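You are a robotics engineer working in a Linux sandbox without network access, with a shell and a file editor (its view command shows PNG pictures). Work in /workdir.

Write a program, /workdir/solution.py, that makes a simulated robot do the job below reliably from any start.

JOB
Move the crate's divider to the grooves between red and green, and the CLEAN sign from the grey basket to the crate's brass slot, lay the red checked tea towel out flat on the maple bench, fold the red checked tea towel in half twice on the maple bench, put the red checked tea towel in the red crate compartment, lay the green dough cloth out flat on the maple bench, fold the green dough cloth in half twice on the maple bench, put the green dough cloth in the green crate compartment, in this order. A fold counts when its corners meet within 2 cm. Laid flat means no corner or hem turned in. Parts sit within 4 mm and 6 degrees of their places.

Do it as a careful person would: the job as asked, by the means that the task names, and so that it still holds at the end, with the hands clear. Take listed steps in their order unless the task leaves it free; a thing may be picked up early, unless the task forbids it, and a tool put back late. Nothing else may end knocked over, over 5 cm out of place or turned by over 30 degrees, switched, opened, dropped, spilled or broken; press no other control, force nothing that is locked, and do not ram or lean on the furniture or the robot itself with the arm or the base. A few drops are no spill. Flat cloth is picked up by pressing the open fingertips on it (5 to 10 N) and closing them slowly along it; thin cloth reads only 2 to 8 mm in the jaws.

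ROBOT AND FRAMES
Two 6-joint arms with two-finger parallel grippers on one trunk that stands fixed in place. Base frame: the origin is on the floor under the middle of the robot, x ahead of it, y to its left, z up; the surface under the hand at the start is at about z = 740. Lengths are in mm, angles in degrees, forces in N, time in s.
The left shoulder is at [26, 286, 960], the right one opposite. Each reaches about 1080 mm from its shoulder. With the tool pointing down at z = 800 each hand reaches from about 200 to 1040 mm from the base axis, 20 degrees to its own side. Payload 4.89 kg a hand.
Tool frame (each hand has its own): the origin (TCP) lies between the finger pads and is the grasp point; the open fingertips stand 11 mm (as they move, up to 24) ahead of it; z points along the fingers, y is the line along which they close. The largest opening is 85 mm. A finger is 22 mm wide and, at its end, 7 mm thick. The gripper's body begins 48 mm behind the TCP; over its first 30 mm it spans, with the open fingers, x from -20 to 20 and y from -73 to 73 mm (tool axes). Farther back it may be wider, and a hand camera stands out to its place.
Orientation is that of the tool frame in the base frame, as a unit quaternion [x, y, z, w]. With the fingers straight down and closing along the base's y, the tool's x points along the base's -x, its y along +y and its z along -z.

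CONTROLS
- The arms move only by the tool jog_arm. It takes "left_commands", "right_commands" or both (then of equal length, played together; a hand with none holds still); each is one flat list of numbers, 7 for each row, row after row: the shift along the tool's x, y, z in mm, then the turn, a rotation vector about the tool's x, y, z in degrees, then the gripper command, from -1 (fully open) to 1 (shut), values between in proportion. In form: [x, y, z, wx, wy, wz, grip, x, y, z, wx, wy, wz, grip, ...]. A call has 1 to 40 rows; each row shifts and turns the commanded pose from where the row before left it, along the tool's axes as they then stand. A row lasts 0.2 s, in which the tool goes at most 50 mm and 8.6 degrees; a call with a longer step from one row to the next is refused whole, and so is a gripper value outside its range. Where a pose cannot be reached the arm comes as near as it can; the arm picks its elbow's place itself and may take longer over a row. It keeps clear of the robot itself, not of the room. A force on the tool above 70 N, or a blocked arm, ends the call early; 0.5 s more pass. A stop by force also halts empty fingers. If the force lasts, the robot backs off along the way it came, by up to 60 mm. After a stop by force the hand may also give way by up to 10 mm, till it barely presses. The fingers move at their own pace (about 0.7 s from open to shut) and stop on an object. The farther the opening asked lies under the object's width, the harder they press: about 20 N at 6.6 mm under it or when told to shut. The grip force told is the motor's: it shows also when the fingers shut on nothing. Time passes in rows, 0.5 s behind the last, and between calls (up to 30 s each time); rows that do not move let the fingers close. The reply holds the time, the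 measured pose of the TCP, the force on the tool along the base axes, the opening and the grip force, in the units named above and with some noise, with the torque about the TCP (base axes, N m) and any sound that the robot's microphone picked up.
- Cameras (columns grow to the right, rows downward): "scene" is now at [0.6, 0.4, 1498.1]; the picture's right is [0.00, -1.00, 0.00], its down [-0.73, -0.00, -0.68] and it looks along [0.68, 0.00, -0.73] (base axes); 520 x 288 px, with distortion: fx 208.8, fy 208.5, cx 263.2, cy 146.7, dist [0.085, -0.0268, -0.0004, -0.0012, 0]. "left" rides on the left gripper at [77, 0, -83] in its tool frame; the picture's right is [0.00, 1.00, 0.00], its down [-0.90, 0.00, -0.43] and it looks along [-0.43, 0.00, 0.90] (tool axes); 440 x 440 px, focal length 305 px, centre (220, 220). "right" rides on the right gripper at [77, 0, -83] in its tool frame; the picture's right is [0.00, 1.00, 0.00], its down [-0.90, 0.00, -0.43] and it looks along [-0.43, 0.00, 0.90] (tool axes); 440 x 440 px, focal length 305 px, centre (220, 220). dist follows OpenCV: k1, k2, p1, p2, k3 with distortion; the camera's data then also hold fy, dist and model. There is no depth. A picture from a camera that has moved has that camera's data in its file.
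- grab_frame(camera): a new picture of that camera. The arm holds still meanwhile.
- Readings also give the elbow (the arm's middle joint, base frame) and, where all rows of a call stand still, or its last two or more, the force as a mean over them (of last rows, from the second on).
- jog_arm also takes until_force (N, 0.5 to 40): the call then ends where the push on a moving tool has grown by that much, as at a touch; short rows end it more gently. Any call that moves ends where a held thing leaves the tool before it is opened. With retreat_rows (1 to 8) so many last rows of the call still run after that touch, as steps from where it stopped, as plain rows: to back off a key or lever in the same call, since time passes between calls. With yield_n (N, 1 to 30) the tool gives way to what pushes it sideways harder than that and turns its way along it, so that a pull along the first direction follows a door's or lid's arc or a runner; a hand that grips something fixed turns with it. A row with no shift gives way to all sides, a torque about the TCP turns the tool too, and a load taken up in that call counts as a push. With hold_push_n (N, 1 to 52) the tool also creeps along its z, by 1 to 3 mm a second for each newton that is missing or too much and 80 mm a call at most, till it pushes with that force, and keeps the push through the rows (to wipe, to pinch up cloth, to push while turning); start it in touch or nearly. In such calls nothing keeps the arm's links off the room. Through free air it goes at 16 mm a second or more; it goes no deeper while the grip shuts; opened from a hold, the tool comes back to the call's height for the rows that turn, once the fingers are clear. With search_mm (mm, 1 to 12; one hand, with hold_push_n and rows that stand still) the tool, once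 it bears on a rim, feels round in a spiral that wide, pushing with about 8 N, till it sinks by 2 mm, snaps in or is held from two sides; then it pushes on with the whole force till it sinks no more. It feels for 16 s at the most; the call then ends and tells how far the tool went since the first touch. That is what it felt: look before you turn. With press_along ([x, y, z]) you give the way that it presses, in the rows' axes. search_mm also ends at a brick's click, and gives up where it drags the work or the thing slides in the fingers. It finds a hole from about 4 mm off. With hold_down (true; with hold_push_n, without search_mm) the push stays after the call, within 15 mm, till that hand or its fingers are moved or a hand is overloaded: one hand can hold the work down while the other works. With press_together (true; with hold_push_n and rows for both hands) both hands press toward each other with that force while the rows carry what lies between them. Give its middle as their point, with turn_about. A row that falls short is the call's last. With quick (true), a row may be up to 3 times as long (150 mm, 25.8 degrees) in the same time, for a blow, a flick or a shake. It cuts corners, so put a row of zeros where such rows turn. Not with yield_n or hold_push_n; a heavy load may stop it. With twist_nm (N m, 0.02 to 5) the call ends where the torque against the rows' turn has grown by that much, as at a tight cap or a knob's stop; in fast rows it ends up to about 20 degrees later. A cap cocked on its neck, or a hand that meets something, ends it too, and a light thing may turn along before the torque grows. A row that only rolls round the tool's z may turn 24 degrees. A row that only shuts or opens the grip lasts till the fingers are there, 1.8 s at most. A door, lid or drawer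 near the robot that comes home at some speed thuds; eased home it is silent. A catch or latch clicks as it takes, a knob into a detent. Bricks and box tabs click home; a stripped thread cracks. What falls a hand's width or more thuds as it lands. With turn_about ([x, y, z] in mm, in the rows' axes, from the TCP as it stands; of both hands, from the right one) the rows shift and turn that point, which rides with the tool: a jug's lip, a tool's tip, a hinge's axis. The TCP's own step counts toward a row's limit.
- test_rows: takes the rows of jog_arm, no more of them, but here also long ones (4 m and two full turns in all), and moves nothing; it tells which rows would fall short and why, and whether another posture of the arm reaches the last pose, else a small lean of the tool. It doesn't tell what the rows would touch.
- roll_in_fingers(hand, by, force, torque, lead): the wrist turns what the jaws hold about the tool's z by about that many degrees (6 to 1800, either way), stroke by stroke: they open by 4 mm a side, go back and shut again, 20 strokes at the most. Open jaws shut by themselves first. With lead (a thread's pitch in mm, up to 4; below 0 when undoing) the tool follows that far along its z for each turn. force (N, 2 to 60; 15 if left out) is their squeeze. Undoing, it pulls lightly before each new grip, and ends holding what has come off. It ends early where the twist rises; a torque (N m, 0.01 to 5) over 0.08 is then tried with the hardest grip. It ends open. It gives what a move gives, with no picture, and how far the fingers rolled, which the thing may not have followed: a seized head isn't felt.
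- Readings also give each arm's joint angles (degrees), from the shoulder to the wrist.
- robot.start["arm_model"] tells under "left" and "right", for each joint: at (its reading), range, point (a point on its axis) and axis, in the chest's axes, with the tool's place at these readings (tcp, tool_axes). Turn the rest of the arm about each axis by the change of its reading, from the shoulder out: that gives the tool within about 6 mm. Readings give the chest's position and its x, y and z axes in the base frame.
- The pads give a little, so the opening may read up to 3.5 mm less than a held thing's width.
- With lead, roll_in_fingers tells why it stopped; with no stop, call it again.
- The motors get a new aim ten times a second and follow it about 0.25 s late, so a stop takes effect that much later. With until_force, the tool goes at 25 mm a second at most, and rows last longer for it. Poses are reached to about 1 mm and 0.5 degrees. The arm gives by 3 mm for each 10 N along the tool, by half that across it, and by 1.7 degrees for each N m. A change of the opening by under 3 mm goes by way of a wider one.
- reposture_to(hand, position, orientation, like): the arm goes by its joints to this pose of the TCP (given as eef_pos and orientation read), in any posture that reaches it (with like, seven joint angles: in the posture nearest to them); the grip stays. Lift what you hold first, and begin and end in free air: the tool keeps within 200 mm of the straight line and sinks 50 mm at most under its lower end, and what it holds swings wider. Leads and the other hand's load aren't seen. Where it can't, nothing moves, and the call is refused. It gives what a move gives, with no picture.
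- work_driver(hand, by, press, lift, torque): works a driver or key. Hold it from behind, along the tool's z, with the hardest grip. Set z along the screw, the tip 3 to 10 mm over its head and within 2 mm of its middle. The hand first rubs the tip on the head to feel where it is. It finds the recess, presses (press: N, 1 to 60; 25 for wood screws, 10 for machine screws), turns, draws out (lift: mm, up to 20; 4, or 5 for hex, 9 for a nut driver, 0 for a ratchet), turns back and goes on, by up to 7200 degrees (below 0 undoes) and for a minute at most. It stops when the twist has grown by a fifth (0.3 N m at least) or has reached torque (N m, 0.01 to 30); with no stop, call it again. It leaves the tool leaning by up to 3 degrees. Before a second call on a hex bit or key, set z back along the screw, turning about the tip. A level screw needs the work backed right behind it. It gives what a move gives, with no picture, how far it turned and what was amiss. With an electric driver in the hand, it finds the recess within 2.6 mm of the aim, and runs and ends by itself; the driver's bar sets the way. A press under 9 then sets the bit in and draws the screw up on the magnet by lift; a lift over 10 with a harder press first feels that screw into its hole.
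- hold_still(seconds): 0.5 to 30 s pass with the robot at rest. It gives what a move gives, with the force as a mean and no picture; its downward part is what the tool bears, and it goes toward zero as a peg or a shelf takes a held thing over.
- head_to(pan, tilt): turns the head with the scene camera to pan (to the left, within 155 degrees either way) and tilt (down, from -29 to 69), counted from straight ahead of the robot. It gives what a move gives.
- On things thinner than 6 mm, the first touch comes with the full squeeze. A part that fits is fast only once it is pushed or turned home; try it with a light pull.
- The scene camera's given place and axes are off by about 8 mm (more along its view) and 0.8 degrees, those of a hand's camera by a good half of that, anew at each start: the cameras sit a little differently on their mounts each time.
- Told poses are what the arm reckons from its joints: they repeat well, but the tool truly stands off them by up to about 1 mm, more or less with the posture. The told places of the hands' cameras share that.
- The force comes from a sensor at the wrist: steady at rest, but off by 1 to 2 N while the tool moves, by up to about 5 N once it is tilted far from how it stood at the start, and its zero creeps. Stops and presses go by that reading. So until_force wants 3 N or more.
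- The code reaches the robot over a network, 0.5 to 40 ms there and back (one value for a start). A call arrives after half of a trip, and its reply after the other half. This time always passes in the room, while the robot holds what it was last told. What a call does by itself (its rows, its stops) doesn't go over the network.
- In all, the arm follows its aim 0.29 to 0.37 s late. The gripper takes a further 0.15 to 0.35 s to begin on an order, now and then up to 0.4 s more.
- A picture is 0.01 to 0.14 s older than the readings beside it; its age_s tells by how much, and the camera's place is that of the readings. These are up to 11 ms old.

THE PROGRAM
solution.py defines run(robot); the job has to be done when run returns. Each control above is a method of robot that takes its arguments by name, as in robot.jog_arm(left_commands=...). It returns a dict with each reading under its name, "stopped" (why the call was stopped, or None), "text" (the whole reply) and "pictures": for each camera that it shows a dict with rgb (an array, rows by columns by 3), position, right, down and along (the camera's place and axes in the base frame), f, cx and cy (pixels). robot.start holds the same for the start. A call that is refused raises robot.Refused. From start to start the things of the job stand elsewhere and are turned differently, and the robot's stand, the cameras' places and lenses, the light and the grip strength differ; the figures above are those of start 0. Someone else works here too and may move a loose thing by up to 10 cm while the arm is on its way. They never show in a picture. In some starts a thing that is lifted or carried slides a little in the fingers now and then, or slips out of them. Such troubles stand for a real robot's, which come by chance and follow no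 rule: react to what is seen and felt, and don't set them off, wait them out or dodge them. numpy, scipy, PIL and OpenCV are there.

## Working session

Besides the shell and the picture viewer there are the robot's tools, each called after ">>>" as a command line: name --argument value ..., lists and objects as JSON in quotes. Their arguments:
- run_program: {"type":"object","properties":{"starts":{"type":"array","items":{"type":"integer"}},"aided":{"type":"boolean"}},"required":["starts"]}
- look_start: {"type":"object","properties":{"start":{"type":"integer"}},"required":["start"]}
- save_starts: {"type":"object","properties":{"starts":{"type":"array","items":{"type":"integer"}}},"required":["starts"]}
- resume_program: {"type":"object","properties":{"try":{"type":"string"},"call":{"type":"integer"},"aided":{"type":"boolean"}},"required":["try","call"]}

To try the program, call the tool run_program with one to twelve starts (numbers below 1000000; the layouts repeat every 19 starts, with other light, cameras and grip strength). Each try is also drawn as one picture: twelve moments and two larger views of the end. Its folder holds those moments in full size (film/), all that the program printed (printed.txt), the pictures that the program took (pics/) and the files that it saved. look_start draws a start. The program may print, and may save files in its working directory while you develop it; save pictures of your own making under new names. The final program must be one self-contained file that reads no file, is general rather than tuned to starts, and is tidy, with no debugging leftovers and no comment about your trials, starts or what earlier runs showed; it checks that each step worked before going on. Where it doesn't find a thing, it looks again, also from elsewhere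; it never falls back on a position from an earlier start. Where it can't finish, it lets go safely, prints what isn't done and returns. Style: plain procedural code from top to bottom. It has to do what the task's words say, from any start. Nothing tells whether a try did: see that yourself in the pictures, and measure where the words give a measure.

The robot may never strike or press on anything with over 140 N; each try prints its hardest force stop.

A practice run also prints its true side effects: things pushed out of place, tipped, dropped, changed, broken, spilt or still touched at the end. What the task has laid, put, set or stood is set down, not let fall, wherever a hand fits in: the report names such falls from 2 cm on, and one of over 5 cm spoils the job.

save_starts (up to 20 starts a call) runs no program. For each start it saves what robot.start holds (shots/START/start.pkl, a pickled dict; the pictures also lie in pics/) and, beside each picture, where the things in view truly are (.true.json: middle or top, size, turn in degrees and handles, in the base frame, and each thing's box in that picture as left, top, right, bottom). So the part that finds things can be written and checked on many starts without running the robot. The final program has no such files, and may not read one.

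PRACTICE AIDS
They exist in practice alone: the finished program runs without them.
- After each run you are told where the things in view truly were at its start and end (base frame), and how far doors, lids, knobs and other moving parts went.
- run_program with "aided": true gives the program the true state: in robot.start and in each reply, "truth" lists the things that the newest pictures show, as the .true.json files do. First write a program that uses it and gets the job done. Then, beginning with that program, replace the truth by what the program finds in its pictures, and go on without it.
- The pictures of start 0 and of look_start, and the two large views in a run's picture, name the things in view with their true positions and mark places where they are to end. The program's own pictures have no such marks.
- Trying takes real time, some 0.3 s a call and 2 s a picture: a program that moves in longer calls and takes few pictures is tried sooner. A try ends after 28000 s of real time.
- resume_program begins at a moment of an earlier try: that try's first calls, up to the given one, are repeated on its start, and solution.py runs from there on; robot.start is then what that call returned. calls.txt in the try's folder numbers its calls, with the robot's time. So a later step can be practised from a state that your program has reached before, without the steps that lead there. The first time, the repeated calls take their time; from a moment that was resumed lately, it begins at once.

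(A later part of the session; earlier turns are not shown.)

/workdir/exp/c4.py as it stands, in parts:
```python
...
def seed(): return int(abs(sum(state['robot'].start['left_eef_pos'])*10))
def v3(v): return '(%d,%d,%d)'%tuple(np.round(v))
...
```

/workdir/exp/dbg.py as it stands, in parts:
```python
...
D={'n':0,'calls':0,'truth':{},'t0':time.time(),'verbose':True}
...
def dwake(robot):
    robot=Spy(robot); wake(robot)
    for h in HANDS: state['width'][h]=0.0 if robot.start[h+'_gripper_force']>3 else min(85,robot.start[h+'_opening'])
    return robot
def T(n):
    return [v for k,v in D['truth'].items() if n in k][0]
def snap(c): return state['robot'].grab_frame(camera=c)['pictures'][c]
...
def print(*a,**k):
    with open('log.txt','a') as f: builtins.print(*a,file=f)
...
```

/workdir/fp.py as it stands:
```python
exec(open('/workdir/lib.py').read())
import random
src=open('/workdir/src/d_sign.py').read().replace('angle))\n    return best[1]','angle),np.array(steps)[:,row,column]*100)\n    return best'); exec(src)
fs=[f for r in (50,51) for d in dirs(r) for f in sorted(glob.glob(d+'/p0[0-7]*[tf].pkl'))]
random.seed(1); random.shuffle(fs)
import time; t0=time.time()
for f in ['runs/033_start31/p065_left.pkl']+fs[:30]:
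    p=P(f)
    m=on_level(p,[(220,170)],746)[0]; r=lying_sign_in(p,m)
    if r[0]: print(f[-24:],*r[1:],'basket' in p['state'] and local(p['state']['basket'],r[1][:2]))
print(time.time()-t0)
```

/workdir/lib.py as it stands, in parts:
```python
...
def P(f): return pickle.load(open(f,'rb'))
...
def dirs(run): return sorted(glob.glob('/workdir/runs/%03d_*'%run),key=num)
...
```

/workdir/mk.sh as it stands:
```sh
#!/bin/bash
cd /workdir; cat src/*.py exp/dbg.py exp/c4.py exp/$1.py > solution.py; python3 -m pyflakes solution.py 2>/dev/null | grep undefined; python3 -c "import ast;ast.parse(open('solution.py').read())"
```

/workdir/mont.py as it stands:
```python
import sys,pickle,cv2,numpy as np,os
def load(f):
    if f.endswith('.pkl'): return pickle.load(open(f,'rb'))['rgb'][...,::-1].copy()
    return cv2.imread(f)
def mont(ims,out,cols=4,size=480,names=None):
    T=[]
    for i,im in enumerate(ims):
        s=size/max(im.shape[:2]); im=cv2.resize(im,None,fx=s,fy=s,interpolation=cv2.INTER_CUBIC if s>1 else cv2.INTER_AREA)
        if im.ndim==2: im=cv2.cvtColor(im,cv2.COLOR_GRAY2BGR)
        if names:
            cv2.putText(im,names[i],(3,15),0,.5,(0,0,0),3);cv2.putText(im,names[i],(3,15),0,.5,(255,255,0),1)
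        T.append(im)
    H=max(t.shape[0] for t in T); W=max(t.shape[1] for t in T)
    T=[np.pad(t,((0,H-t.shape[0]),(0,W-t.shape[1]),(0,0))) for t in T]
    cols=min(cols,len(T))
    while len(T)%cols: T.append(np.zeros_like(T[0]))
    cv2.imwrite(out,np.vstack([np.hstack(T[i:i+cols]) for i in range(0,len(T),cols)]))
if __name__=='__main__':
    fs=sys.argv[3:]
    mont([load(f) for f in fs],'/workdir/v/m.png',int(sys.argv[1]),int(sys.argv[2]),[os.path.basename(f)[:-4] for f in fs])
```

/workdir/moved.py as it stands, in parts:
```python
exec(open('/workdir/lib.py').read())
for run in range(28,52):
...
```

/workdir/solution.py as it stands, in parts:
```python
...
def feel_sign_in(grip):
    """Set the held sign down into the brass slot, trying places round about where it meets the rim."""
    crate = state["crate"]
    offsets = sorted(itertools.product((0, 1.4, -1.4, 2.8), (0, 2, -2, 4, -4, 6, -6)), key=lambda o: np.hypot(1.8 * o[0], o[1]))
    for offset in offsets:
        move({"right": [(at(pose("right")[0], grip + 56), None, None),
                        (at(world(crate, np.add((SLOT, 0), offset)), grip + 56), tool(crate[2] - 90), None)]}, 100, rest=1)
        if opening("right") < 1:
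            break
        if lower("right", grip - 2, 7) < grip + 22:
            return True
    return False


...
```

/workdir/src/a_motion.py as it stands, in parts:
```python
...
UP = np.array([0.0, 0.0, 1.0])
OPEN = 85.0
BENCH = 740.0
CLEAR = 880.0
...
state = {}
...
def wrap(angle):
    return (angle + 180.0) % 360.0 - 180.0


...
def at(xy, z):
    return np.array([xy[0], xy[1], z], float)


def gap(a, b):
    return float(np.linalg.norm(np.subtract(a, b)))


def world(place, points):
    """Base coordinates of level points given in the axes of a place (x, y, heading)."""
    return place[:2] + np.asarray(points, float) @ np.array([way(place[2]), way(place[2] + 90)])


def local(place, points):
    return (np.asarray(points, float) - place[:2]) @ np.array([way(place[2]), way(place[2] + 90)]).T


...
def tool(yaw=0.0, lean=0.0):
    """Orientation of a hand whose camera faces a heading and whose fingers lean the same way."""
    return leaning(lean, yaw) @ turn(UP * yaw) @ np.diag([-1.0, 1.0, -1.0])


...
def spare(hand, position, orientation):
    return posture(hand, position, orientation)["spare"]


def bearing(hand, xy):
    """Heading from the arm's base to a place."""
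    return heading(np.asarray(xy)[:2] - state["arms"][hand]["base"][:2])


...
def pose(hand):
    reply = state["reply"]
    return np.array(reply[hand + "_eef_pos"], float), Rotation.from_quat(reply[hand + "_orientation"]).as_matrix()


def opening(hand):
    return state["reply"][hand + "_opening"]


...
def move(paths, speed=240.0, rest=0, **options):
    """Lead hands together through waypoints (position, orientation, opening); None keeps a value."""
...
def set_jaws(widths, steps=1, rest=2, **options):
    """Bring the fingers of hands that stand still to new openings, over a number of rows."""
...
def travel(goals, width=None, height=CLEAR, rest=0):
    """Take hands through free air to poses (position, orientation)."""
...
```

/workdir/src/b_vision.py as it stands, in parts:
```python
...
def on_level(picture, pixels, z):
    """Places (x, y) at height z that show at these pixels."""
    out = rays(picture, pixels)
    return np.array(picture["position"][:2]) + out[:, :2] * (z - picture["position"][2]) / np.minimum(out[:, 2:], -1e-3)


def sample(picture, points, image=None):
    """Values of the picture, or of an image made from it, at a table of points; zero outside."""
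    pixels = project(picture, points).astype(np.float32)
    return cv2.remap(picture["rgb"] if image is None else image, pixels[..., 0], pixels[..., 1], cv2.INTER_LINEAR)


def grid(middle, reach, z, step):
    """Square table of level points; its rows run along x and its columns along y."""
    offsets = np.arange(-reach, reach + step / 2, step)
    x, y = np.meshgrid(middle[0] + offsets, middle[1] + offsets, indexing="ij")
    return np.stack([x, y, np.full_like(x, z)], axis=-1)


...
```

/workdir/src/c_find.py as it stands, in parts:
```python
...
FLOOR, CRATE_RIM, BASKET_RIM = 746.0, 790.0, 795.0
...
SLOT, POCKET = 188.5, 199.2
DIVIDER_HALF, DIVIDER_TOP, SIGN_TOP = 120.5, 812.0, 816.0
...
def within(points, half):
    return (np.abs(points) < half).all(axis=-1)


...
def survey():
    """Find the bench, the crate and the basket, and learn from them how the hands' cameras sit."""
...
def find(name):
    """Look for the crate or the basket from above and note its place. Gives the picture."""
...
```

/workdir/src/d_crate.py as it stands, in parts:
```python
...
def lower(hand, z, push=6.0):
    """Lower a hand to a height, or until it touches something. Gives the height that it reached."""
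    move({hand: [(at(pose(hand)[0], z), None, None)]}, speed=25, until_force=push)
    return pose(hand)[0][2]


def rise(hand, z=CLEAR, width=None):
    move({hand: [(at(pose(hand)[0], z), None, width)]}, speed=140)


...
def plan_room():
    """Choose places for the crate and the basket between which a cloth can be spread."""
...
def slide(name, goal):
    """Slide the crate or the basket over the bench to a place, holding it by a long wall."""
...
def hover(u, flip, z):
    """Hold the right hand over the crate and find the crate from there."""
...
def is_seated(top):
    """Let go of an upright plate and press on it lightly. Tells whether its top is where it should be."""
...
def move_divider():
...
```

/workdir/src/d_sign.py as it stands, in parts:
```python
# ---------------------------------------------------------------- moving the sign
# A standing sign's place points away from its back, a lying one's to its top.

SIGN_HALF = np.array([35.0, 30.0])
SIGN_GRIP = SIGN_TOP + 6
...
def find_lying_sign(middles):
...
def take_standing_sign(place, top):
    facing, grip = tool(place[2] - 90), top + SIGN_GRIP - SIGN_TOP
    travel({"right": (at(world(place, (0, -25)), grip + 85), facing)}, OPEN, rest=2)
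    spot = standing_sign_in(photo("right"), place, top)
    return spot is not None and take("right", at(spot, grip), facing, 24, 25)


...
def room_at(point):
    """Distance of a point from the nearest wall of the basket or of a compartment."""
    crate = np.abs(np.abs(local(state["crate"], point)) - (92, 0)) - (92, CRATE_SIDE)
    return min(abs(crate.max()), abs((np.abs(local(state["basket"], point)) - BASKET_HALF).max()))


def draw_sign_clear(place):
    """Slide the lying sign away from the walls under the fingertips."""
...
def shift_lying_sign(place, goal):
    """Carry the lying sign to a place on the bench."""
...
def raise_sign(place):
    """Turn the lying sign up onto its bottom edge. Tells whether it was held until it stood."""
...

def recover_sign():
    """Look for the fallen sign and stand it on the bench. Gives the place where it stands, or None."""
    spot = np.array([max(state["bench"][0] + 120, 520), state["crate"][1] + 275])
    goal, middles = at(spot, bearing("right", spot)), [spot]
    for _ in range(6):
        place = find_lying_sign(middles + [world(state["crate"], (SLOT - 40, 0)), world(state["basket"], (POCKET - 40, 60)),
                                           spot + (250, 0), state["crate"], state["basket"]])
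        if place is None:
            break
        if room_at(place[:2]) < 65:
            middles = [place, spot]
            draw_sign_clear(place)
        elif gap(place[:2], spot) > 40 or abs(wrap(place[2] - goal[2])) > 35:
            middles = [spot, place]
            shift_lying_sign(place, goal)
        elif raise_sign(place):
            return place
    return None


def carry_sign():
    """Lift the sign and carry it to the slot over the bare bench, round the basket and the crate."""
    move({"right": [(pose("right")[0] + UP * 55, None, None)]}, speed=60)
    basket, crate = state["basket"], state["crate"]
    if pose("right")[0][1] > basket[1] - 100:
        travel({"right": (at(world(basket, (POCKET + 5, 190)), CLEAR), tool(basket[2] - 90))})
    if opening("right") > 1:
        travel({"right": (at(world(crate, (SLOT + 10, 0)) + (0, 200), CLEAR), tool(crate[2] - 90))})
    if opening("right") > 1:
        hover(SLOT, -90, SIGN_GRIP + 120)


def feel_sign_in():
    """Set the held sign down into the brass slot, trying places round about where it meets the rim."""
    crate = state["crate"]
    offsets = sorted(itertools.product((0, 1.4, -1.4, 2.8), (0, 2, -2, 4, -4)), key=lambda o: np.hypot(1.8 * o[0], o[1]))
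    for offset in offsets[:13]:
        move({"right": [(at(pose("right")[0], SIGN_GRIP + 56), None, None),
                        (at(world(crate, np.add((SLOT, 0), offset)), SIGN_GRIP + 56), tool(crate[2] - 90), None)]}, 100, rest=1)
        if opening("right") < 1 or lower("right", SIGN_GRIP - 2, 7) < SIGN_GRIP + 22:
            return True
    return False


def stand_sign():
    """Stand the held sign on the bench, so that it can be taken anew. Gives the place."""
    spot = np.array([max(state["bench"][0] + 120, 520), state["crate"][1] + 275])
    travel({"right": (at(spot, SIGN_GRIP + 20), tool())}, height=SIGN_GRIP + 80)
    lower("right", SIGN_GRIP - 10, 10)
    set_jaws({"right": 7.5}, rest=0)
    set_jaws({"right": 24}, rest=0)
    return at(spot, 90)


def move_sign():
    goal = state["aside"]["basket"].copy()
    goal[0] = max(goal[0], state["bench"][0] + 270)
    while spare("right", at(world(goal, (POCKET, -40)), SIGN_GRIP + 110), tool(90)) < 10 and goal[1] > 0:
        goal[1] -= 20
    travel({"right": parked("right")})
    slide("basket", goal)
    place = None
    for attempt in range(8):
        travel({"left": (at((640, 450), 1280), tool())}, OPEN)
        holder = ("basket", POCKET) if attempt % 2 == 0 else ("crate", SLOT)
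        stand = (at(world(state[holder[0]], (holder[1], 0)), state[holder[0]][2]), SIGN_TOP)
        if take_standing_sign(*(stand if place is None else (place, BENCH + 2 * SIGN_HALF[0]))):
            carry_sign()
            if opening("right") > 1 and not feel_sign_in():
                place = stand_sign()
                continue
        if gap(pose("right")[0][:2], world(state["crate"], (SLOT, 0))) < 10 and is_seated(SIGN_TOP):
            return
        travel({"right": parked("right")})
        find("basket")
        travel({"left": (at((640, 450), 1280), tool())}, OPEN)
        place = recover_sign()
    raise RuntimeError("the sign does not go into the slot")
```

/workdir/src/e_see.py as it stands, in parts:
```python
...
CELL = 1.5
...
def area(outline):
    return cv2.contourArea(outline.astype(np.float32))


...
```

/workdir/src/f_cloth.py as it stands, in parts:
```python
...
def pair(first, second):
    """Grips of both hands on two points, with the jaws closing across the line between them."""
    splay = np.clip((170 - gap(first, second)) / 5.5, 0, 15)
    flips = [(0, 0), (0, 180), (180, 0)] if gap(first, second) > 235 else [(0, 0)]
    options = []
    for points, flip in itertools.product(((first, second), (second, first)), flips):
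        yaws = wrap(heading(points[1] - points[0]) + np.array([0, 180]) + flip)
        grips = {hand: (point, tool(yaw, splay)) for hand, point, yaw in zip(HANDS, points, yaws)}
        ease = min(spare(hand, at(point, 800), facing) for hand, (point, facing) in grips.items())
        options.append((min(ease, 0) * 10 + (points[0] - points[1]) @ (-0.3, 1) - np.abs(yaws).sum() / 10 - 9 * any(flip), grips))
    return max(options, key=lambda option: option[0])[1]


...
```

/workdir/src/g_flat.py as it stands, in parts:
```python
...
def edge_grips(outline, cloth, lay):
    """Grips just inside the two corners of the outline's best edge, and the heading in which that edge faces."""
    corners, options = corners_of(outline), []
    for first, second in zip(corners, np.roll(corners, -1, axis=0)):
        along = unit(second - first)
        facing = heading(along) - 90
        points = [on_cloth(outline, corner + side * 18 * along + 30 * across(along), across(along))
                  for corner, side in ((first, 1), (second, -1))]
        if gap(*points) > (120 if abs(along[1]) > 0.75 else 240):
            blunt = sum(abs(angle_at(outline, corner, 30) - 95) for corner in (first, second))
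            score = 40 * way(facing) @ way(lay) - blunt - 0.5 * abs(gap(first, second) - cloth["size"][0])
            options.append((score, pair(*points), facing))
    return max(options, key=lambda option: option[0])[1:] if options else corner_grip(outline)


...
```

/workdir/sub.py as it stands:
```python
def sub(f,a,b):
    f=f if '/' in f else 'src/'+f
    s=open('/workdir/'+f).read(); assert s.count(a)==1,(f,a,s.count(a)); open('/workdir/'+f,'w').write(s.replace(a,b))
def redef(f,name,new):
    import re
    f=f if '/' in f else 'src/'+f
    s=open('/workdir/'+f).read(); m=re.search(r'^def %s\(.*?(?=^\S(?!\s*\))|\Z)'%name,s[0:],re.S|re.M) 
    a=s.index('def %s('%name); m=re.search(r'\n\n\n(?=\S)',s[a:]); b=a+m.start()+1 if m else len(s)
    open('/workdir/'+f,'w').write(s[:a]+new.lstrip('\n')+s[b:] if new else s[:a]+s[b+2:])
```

```bash
cd /workdir && python3 - <<'E'
from sub import *
redef('d_sign.py','lying_sign_in','''
def lying_sign_in(picture, middle):
    """Place at which the sign lies flat, or None: an even face, paler than its lettering and than all round it."""
    def mean(image, patch):
        return cv2.matchTemplate(image, np.float32(patch / patch.sum()), cv2.TM_CCORR)

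    table = grid(middle, 270, FLOOR, CELL)
    pale = np.log(sample(picture, table).min(axis=-1).astype(np.float32) / 200 + 0.3)
    best = (0, None)
    for angle in range(0, 360, 4):
        points = local(np.array([0, 0, angle]), grid((0, 0), 36 * CELL, 0, CELL)[..., :2])
        plain = within(points, SIGN_HALF - 6) & (np.abs(points[..., 0] - 15) > 9)
        face, lettering = mean(pale, plain), mean(pale, within(points - (15, 0), (5, 21)))
        unevenness = np.sqrt(np.abs(mean(pale ** 2, plain) - face ** 2))
        beside = [mean(pale, within(points - side * (SIGN_HALF + 4), np.where(side, 4, SIGN_HALF)))
                  for side in np.array([(1, 0), (-1, 0), (0, 1), (0, -1)])]
        score = mean(pale, within(points, SIGN_HALF)) - np.mean(beside, axis=0)
        score *= face - np.max(beside + [lettering], axis=0) > 0.04 + 0.7 * unevenness
        row, column = np.unravel_index(score.argmax(), score.shape)
        if score.max() > best[0]:
            best = (score.max(), at(table[row + 36, column + 36], angle))
    return best[1]
''')
E
sed -i 's/np.array(steps)\[:,row,column\]/np.array([face-b for b in beside]+[face-lettering,unevenness])[:,row,column]/; s/fs\[:30\]/["runs\/033_start31\/p070_left.pkl"]+fs[:80]/' fp.py; python3 fp.py
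```

```text
33_start31/p065_left.pkl [391.8 291.3  96. ] [69.9 80.5 40.9 93.  39.6 32.6] [146.6  74.2]
33_start31/p070_left.pkl [392.2 290.7  96. ] [64.7 81.8 39.7 93.1 30.4 33.8] [145.4  74.6]
51_start63/p028_left.pkl [386.4 386.7 188. ] [127.2  11.1   9.8  48.1   8.5   5.5] [173.6 150.3]
1_start47/p078_right.pkl [470.7 238.6   0. ] [39.1 82.2 18.8 93.  19.  19.3] [210.2  68.1]
0_start60/p007_right.pkl [ 707.1 -581.    80. ] [ 35.3 110.3  13.7  28.4  11.    8.8] False
51_start42/p078_left.pkl [429.  362.6   8. ] [32.3 91.1 23.6 34.2 31.2 24.7] [188.6   8.8]
51_start42/p005_left.pkl [428.9 505.4 344. ] [54.2 95.5 32.5 39.7 23.  27.2] False
51_start41/p014_left.pkl [379.1 395.1 332. ] [48.5 58.4 25.4 39.  19.7 20.8] False
1_start47/p013_right.pkl [ 604.4 -466.1  180. ] [  9.9  11.3 107.7   6.9  11.1   4.2] False
50_start60/p078_left.pkl [371.1 369.2   0. ] [ 69.  101.5  26.2  50.   48.8  31.4] [188.3  10. ]
1_start47/p030_right.pkl [ 606.8 -560.9   88. ] [27.7 20.9 26.4 27.9 16.8 18.2] [ 71.3 947.2]
50_start65/p011_left.pkl [689.6 568.4 180. ] [ 8.7 23.7 15.5 94.   8.8  4.7] False
1_start42/p059_right.pkl [ 420.6 -415.3    0. ] [69.1 77.4 18.8 17.7 19.  18.6] [201.5 743.2]
51_start52/p011_left.pkl [533.6 241.8 120. ] [59.3 46.  36.1 29.5 18.5 20.7] False
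1_start47/p007_right.pkl [1000.  -479.4  272. ] [117.   31.2  25.1  11.6   9.2   7.5] False
51_start49/p070_left.pkl [436.5 433.5 164. ] [118.1  23.   23.3  35.3  24.1  26.1] [ 190.9 -105.2]
51_start48/p008_left.pkl [573.4 469.6  80. ] [43.5 35.9 84.8 45.3 29.1 35.4] False
50_start62/p078_left.pkl [367.2 301.2   0. ] [22.8 96.3 29.5 22.7 27.  19. ] [201.6  77.9]
50_start57/p011_left.pkl [422.2 408.1 164. ] [114.6  20.4  22.5  23.   27.7  20.2] False
1_start48/p052_right.pkl [1001.3 -345.7    8. ] [80.3 12.3 11.6  6.9  7.   4. ] [-372.   673.9]
51_start41/p011_left.pkl [373.9 405.9 188. ] [99.8 57.5 21.9 21.8 24.5 24.7] False
51_start50/p011_left.pkl [326.5 380.  188. ] [99.9 63.6 30.8 23.7 45.  26.7] False
50_start69/p011_left.pkl [638.3 386.2  60. ] [33.5 56.9 27.8 36.3 23.6 26.9] False
51_start63/p014_left.pkl [322.8 244.4  64. ] [ 29.3 114.7  39.1  13.3  13.4  12.5] False
0_start69/p021_right.pkl [ 369.9 -579.8  280. ] [22.8 14.8 56.6 90.7 11.6 10.5] [178.4 965.8]
1_start55/p046_right.pkl [614.  485.3 160. ] [ 79.2 103.7  27.9  34.5  35.3  20.5] [  15.9 -155.7]
1_start63/p030_right.pkl [ 407.8 -355.3   96. ] [74.1 11.9 55.9 24.5  9.8  8.1] [150.6 891.9]
0_start61/p004_right.pkl [531.3  33.2 328. ] [14.4 98.9 16.6 10.3  9.9  7.2] False
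0_start60/p053_right.pkl [208.3 445.1  92. ] [61.2 68.8 88.7 50.  32.2 27.6] [353.7 -81.6]
51_start51/p005_left.pkl [418.6 283.7 188. ] [112.3  88.2  28.5  32.3  21.9  23.8] False
1_start42/p010_right.pkl [ 750.  -324.5   16. ] [  7.8   9.9   7.8 104.4   9.7   5.2] False
51_start63/p011_left.pkl [626.3 454.5 352. ] [41.5 25.6 55.  24.5 26.2 26.1] False
1_start52/p042_right.pkl [ 437.4 -601.6    0. ] [  7.6 112.5  60.9   7.7  10.9   4.3] [169.6 952.5]
1_start50/p060_right.pkl [ 382.2 -621.6    0. ] [20.  27.3 49.9 22.1 13.4 11.1] [187.3 998.4]
1_start48/p004_right.pkl [ 478.4 -137.4  336. ] [48.  46.4 23.  14.1 14.1 12.9] False
1_start48/p061_right.pkl [ 621.  -125.8  200. ] [23.5 87.3 80.8 12.8 10.3  7.7] [  8.8 454.9]
50_start62/p008_left.pkl [720.5 385.3 104. ] [37.6 24.7 32.9 34.1 29.1 23.2] False
51_start55/p028_left.pkl [421.8 325.5 352. ] [ 56.  125.7  21.2  38.   25.5  24.2] [207.    4.5]
51_start51/p011_left.pkl [423.4 271.1 180. ] [120.8  95.6  25.8  23.4  43.   27.8] False
50_start66/p014_left.pkl [515.3 325.5 172. ] [ 11.2   9.  120.4   9.9   7.3   4.7] False
1_start42/p013_right.pkl [860.7  77.5 272. ] [70.1 14.1 84.1  9.7  8.7  6.2] False
0_start66/p004_right.pkl [546.6 -87.7 168. ] [31.5  9.2 72.7 31.1  8.8  6.5] False
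0_start57/p030_right.pkl [ 828.5 -591.8  164. ] [26.  13.1 37.5 75.3 17.3 12. ] [-201.9  920.1]
51_start42/p008_left.pkl [921.1 286.3 152. ] [ 21.2  12.9  22.7 101.2  10.1   8.6] False
0_start61/p059_right.pkl [ 284.9 -325.4  192. ] [57.1 24.  18.6 22.3 16.9 17.9] [350.6 653. ]
0_start60/p021_right.pkl [ 380.3 -605.2   92. ] [56.4 43.8 66.1 14.2  9.6  8. ] [ -0.5 986.6]
1_start55/p073_right.pkl [ 438.7 -236.8  172. ] [97.4 29.   8.4 12.1  8.4  6.1] [188.4 566.8]
1_start52/p004_right.pkl [ 906.2 -532.5   20. ] [12.9  8.4  8.1  8.8 10.   5.8] False
51_start49/p014_left.pkl [415.6 455.8 152. ] [111.9  42.1  56.3  30.6  31.7  38. ] False
50_start65/p005_left.pkl [378.2 348.9   0. ] [ 43.6 126.7  19.3  42.5  24.5  21.5] False
1_start41/p036_right.pkl [ 815.  -256.4  156. ] [ 9.1 98.6 32.4  7.5  8.3  4.6] [-246.2  633. ]
1_start63/p004_right.pkl [ 414.5 -186.   316. ] [76.9 69.  23.  16.  24.6 15.9] False
51_start47/p008_left.pkl [660.5 271.1 188. ] [128.    8.8  93.    8.    6.6   2.8] False
51_start41/p008_left.pkl [524.6 406.6 352. ] [ 56.6 112.1  27.7  25.4  22.9  23.8] False
1_start63/p046_right.pkl [673.5 -40.7 228. ] [56.  54.6 18.6 77.2 18.3 19.4] [-114.7  576.9]
0_start60/p059_right.pkl [ 692.2 -612.1   76. ] [72.  73.  24.7 97.8 30.7 24.8] [-140.  971.]
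50_start62/p028_left.pkl [365.3 370.9   0. ] [ 37.6 115.3  19.9  44.1  30.3  20.3] [202.1   9.1]
0_start61/p007_right.pkl [694.2  64.8 312. ] [20.1 95.1  9.7 10.3 10.3  8. ] False
1_start52/p071_right.pkl [ 756.4 -607.8   72. ] [74.  75.  23.8 75.2 21.6 24.9] [-154.1  936.5]
1_start50/p070_right.pkl [ 380.4 -521.9    8. ] [33.1 75.2 22.1 41.9 50.3 25.4] [187.9 898.8]
50_start61/p005_left.pkl [423.4 507.9 344. ] [ 60.3 110.6  29.6  48.1  21.4  24.6] False
0_start75/p004_right.pkl [ 647.8 -140.9  204. ] [  9.1   9.1   9.5 110.5  10.4   6.5] False
1_start49/p046_right.pkl [613.2 469.1 324. ] [113.4  89.4  47.3  40.3  29.3  29.7] [  14.1 -140.2]
1_start50/p047_right.pkl [ 509.9 -593.   140. ] [59.2 70.  37.2 63.5 36.9 46.9] [ 59.3 971.5]
0_start57/p046_right.pkl [481.7 256.3 352. ] [66.6 65.1 26.4 95.6 23.4 26.5] [145.6  72.3]
1_start63/p013_right.pkl [ 580.2 -570.1    0. ] [25.7 18.3 26.5 99.6 10.9  9.2] False
1_start49/p021_right.pkl [ 842.1 -290.3  320. ] [51.  25.4 33.7 64.3 16.5 17.7] [-333.7  659.7]
51_start41/p073_left.pkl [377.7 305.7   0. ] [15.9 99.3 33.  23.  61.4 15.8] [197.4  74.3]
1_start49/p036_right.pkl [ 736.1 -268.9  228. ] [54.8 53.6 25.8 90.2 20.2 20. ] [-106.2  598.3]
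0_start65/p059_right.pkl [ 709.7 -599.5   68. ] [53.8 56.1 20.8 67.8 22.6 22.6] [-147.9  957.3]
0_start69/p007_right.pkl [ 964.5 -497.2  188. ] [  8.7  22.6 120.9  24.3  10.7   3.4] False
51_start55/p014_left.pkl [413.4 354.5 348. ] [51.3 90.8 23.6 21.6 22.5 25.1] False
0_start65/p030_right.pkl [ 382.6 -584.6   84. ] [35.6 21.9 87.6 23.3 31.3 25.5] [177.8 965.3]
51_start51/p028_left.pkl [424.2 318.4 348. ] [ 74.9 123.4  29.   41.1  31.6  33.2] [206.7  11.6]
0_start75/p010_right.pkl [ 866.7 -561.2  148. ] [  9.6  20.   27.5 108.1   7.7   5. ] False
1_start52/p065_right.pkl [245.9 410.2 100. ] [50.7 49.4 76.7 46.8 36.1 35.8] [367.7 -75.8]
0_start75/p046_right.pkl [646.9 433.9 324. ] [106.   76.3  39.1  34.9  25.1  24.5] [  16.7 -133.1]
51_start55/p005_left.pkl [414.4 350.7 280. ] [ 39.8  20.4  75.8 117.2  19.3  20.6] False
1_start41/p004_right.pkl [ 500.3 -163.4  296. ] [37.8 99.5 20.4 11.6 11.9 10.7] False
50_start57/p028_left.pkl [423.4 325.6 356. ] [ 46.8 125.7  22.9  40.3  31.4  23.9] [204.5   4.4]
0_start61/p010_right.pkl [ 830.6 -260.8  200. ] [ 9.  12.4 99.7 51.2  9.5  6.9] False
51_start50/p028_left.pkl [358.3 373.  348. ] [ 57.9 126.4  22.4  32.9  19.7  21.6] [201.7   7. ]
101.01702070236206
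```

```bash
cd /workdir && python3 - <<'E'
from sub import *
redef('d_sign.py','lying_sign_in','''
def lying_sign_in(picture, middle):
    """Place at which the sign lies flat, or None: a pale rectangle of its size with lettering near one edge."""
    def lettering(place):
        lettered, blank = (sample(picture, np.array([[at(world(place, (u, v)), FLOOR) for v in range(-21, 22, 2)]
                                                     for u in side * np.arange(11, 20, 2)]))[..., :2].mean() for side in (1, -1))
        return 1 - lettered / max(blank, 1)

    table = grid(middle, 270, FLOOR, 0.75)
    pale = cv2.morphologyEx(cv2.medianBlur(sample(picture, table)[..., 2], 5), cv2.MORPH_OPEN, np.ones((5, 5)))
    options = [(0.78, None)]
    for level in range(40, 252, 5):
        for cells in cv2.findContours(np.uint8(pale > level), cv2.RETR_LIST, cv2.CHAIN_APPROX_SIMPLE)[0]:
            outline = table[cells[:, 0, 1], cells[:, 0, 0], :2].astype(np.float32)
            if 2800 < area(outline) < 5400:
                centre, sides, angle = cv2.minAreaRect(outline)
                place = max((at(centre, angle + spin) for spin in (0, 90, 180, 270)), key=lettering)
                if lettering(place) > 0.05:
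                    options.append((area(outline) / np.prod(sides) - gap(sorted(sides), 2 * SIGN_HALF[::-1]) / 200, place))
    return max(options, key=lambda option: option[0])[1]
''')
E
cat > fp.py <<'E'
exec(open('/workdir/lib.py').read())
import random
src=open('/workdir/src/d_sign.py').read().replace('[(0.78, None)]','[(0.5,None)]').replace('option[0])[1]','option[0])'); exec(src)
fs=[f for r in (50,51) for d in dirs(r) for f in sorted(glob.glob(d+'/p0[0-7]*[tf].pkl'))]
random.seed(1); random.shuffle(fs)
import time; t0=time.time(); out=[]
for f in ['runs/033_start31/p065_left.pkl','runs/033_start31/p070_left.pkl']+fs[:200]:
    p=P(f)
    m=on_level(p,[(220,170)],746)[0]; r=lying_sign_in(p,m); out.append((round(r[0],2),f[-24:],r[1]))
print(*out[:2],time.time()-t0,*sorted(out[2:],key=lambda o:-o[0])[:6],sep='\n')
E
python3 fp.py
```

```text
(np.float64(0.74), '33_start31/p065_left.pkl', array([385.1, 283. , 270. ]))
(np.float64(0.73), '33_start31/p070_left.pkl', array([385.4, 283.5, 270. ]))
77.02497982978821
(np.float64(0.81), '51_start42/p014_left.pkl', array([368.5, 724.3, 270. ]))
(np.float64(0.8), '0_start66/p004_right.pkl', array([ 476.1, -454.4,   90. ]))
(np.float64(0.77), '0_start65/p030_right.pkl', array([ 498.9, -672.4,  270. ]))
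(np.float64(0.77), '50_start61/p014_left.pkl', array([365.6, 732.3, 180. ]))
(np.float64(0.73), '0_start75/p030_right.pkl', array([ 597.7, -686.2,  270. ]))
(np.float64(0.72), '51_start42/p008_left.pkl', array([661.6, 704.4, 180. ]))
```

```bash
cd /workdir && python3 - <<'E'
from sub import *
redef('d_sign.py','lying_sign_in','''
def lying_sign_in(picture, middle):
    """Place at which the sign lies flat, or None: a pale rectangle of its size with lettering near one edge."""
    def lettering(place):
        band = world(place, list(itertools.product(range(11, 20), range(-19, 20))))
        return ink[tuple(np.int32((band - table[0, 0, :2]) / 0.75).T)].mean()

    table = grid(middle, 270, FLOOR, 0.75)
    red, _, blue = cv2.split(sample(picture, table))
    ink = 1 - (red + 20.0) / (cv2.morphologyEx(red, cv2.MORPH_CLOSE, np.ones((21, 21))) + 20.0)
    pale = cv2.morphologyEx(cv2.medianBlur(blue, 5), cv2.MORPH_OPEN, np.ones((5, 5)))
    options = [(0.72, None)]
    for level in range(40, 252, 5):
        for cells in cv2.findContours(np.uint8(pale > level), cv2.RETR_LIST, cv2.CHAIN_APPROX_SIMPLE)[0]:
            outline = table[cells[:, 0, 1], cells[:, 0, 0], :2].astype(np.float32)
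            if 2800 < area(outline) < 5400 and within(outline - middle[:2], 245).all():
                centre, sides, angle = cv2.minAreaRect(outline)
                place = max((at(centre, angle + spin) for spin in (0, 90, 180, 270)), key=lettering)
                if lettering(place) > 0.03 + 2 * lettering(place + (0, 0, 180)):
                    options.append((area(outline) / np.prod(sides) - gap(sorted(sides), 2 * SIGN_HALF[::-1]) / 200, place))
    return max(options, key=lambda option: option[0])[1]
''')
E
sed -i 's/(0.78, None)/(0.72, None)/' fp.py; python3 fp.py
```

```text
(np.float64(0.74), '33_start31/p065_left.pkl', array([385.1, 283. , 360. ]))
(np.float64(0.73), '33_start31/p070_left.pkl', array([385.4, 283.5, 360. ]))
12.803096532821655
(np.float64(0.64), '0_start60/p007_right.pkl', array([ 713.2, -497.1,  261.7]))
(np.float64(0.55), '0_start60/p053_right.pkl', array([215.4, 450. , 360. ]))
(0.5, '51_start63/p028_left.pkl', None)
(0.5, '1_start47/p078_right.pkl', None)
(0.5, '51_start42/p078_left.pkl', None)
(0.5, '51_start42/p005_left.pkl', None)
```

```bash
cd /workdir && python3 - <<'E'
from sub import *
sub('d_sign.py','(0.72, None)','(0.7, None)')
redef('d_sign.py','recover_sign','''
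def free_spot():
    """A place on the bare bench beside the crate, pointing away from the right arm."""
    spot = np.array([max(state["bench"][0] + 120, 520), state["crate"][1] + 275])
    return at(spot, bearing("right", spot))


def recover_sign():
    """Look for the sign, and stand it on the bench if it has fallen. Gives the stands where it may be."""
    goal, crate, basket = free_spot(), state["crate"], state["basket"]
    middles = [goal]
    for _ in range(7):
        place = find_lying_sign(middles + [world(crate, (SLOT - 40, 0)), world(basket, (POCKET - 40, 60)),
                                           goal + (250, 0, 0), world(crate, (-100, 0)), basket])
        if place is None:
            break
        if room_at(place[:2]) < 65:
            middles = [place, goal]
            draw_sign_clear(place)
        elif gap(place[:2], goal[:2]) > 40 or abs(wrap(place[2] - goal[2])) > 35:
            middles = [goal, place]
            shift_lying_sign(place, goal)
        elif raise_sign(place):
            return [(place, BENCH + 2 * SIGN_HALF[0])]
    find("crate")
    find("basket")
    return holders()


def holders():
    return [(at(world(state[name], (u, 0)), state[name][2]), SIGN_TOP) for name, u in (("basket", POCKET), ("crate", SLOT))]
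''')
redef('d_sign.py','carry_sign','''
def carry_sign():
    """Lift the sign and carry it to the slot, keeping over the bare bench. Tells whether it got there."""
    move({"right": [(pose("right")[0] + UP * 55, None, None)]}, speed=60)
    basket, crate = state["basket"], state["crate"]
    route = [(world(basket, (POCKET + 5, 190)), basket[2]), (world(crate, (SLOT + 10, 0)) + (0, 200), crate[2])]
    for point, yaw in route[int(pose("right")[0][1] < basket[1] - 100):]:
        travel({"right": (at(point, CLEAR), tool(yaw - 90))})
        if opening("right") < 1:
            return False
    hover(SLOT, -90, SIGN_GRIP + 120)
    return True
''')
redef('d_sign.py','stand_sign','''
def stand_sign():
    """Stand the held sign squarely on the bench, so that it can be taken anew. Gives its stand."""
    place = free_spot()
    travel({"right": (at(place, SIGN_GRIP + 20), tool(place[2] - 90))}, height=SIGN_GRIP + 80)
    lower("right", SIGN_GRIP - 10, 8)
    for width in (7.5, 24):
        set_jaws({"right": width}, rest=0)
    return place, BENCH + 2 * SIGN_HALF[0]
''')
redef('d_sign.py','move_sign','''
def move_sign():
    goal = state["aside"]["basket"].copy()
    goal[0] = max(goal[0], state["bench"][0] + 270)
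    while spare("right", at(world(goal, (POCKET, -40)), SIGN_GRIP + 110), tool(90)) < 10 and goal[1] > 0:
        goal[1] -= 20
    slide("basket", goal)
    stands = holders()[:1]
    for _ in range(7):
        travel({"left": (at((640, 450), 1280), tool())}, OPEN)
        if any(take_standing_sign(*stand) for stand in stands) and carry_sign():
            if not feel_sign_in() and opening("right") > 1:
                stands = [stand_sign()]
                continue
            if is_seated(SIGN_TOP):
                return
        stands = recover_sign()
    raise RuntimeError("the sign does not go into the slot")
''')
sub('d_sign.py','''        if opening("right") < 1 or lower("right", SIGN_GRIP - 2, 7) < SIGN_GRIP + 22:
            return True''','''        if opening("right") < 1:
            break
        if lower("right", SIGN_GRIP - 2, 7) < SIGN_GRIP + 22:
            return True''')
sub('d_sign.py',"# A standing sign's place points away from its back, a lying one's to its top.","# A lying sign's place points to its top. A stand is a place that points the way the sign faces, and the top's height.")
E
cat > exp/e30.py <<'E'
@guarded
def run(robot):
    robot=dwake(robot); D['verbose']=False
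    rng=np.random.default_rng(seed())
    def log(*names):
        for n in names:
            def g(*a,n=n,f=globals()[n]):
                r=f(*a)
                if n not in('find_lying_sign',): snap('right')
                t=T('divider' if 'divider' in n or a[:1]==(DIVIDER_TOP,) and n=='is_seated' else 'sign') if n=='is_seated' or 'divider' in n else T('sign')
                print('== %s #%d'%(n,D['calls']),r.round() if isinstance(r,np.ndarray) else r,'o',opening('right'),'true',v3(t['centre']),t.get('yaw'),t.get('tilt'))
                return r
            globals()[n]=g
    log('ease_divider_in','feel_sign_in','is_seated','take_lying_sign','find_lying_sign','raise_sign','draw_sign_clear','take_standing_sign')
    survey(); plan_room(); move_divider()
    tk=take
    globals()['take']=lambda h,p,*a: tk(h,p+(0,rng.choice([-6,6]),0),*a)
    move_divider()
    globals()['take']=tk
    drops=['bench',['crate','basket','slot','stand'][seed()%4]]
    c=carry_sign; fs=feel_sign_in
    def g():
        if not drops: globals()['feel_sign_in']=fs; return c()
        kind=drops.pop(0); print('== DROP',kind)
        if kind=='stand': globals()['feel_sign_in']=lambda:False; return c()
        rise('right',880); b,k=state['basket'],state['crate']
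        a,e=world(b,(POCKET+5,150)),world(k,(SLOT+10,0))+(0,160)
        p={'bench':a+(e-a)*rng.random(),'crate':world(k,(SLOT-rng.uniform(25,50),rng.uniform(-60,60))),'basket':world(b,(POCKET-rng.uniform(25,50),rng.uniform(0,40))),'slot':world(k,(SLOT+5,rng.uniform(-70,70)))}[kind]
        travel({'right':(at(p,885),tool(rng.uniform(-90,90) if kind=='bench' else 90+rng.uniform(-5,5)))})
        move({'right':[(at(p+(0,-1),885),None,30),(at(p+(0,-(60 if kind=='bench' else 5)),885),None,30)]},100)
        return False
    globals()['carry_sign']=g
    move_sign(); print('== DONE')
E
./mk.sh e30
```

```text
(no output)
```

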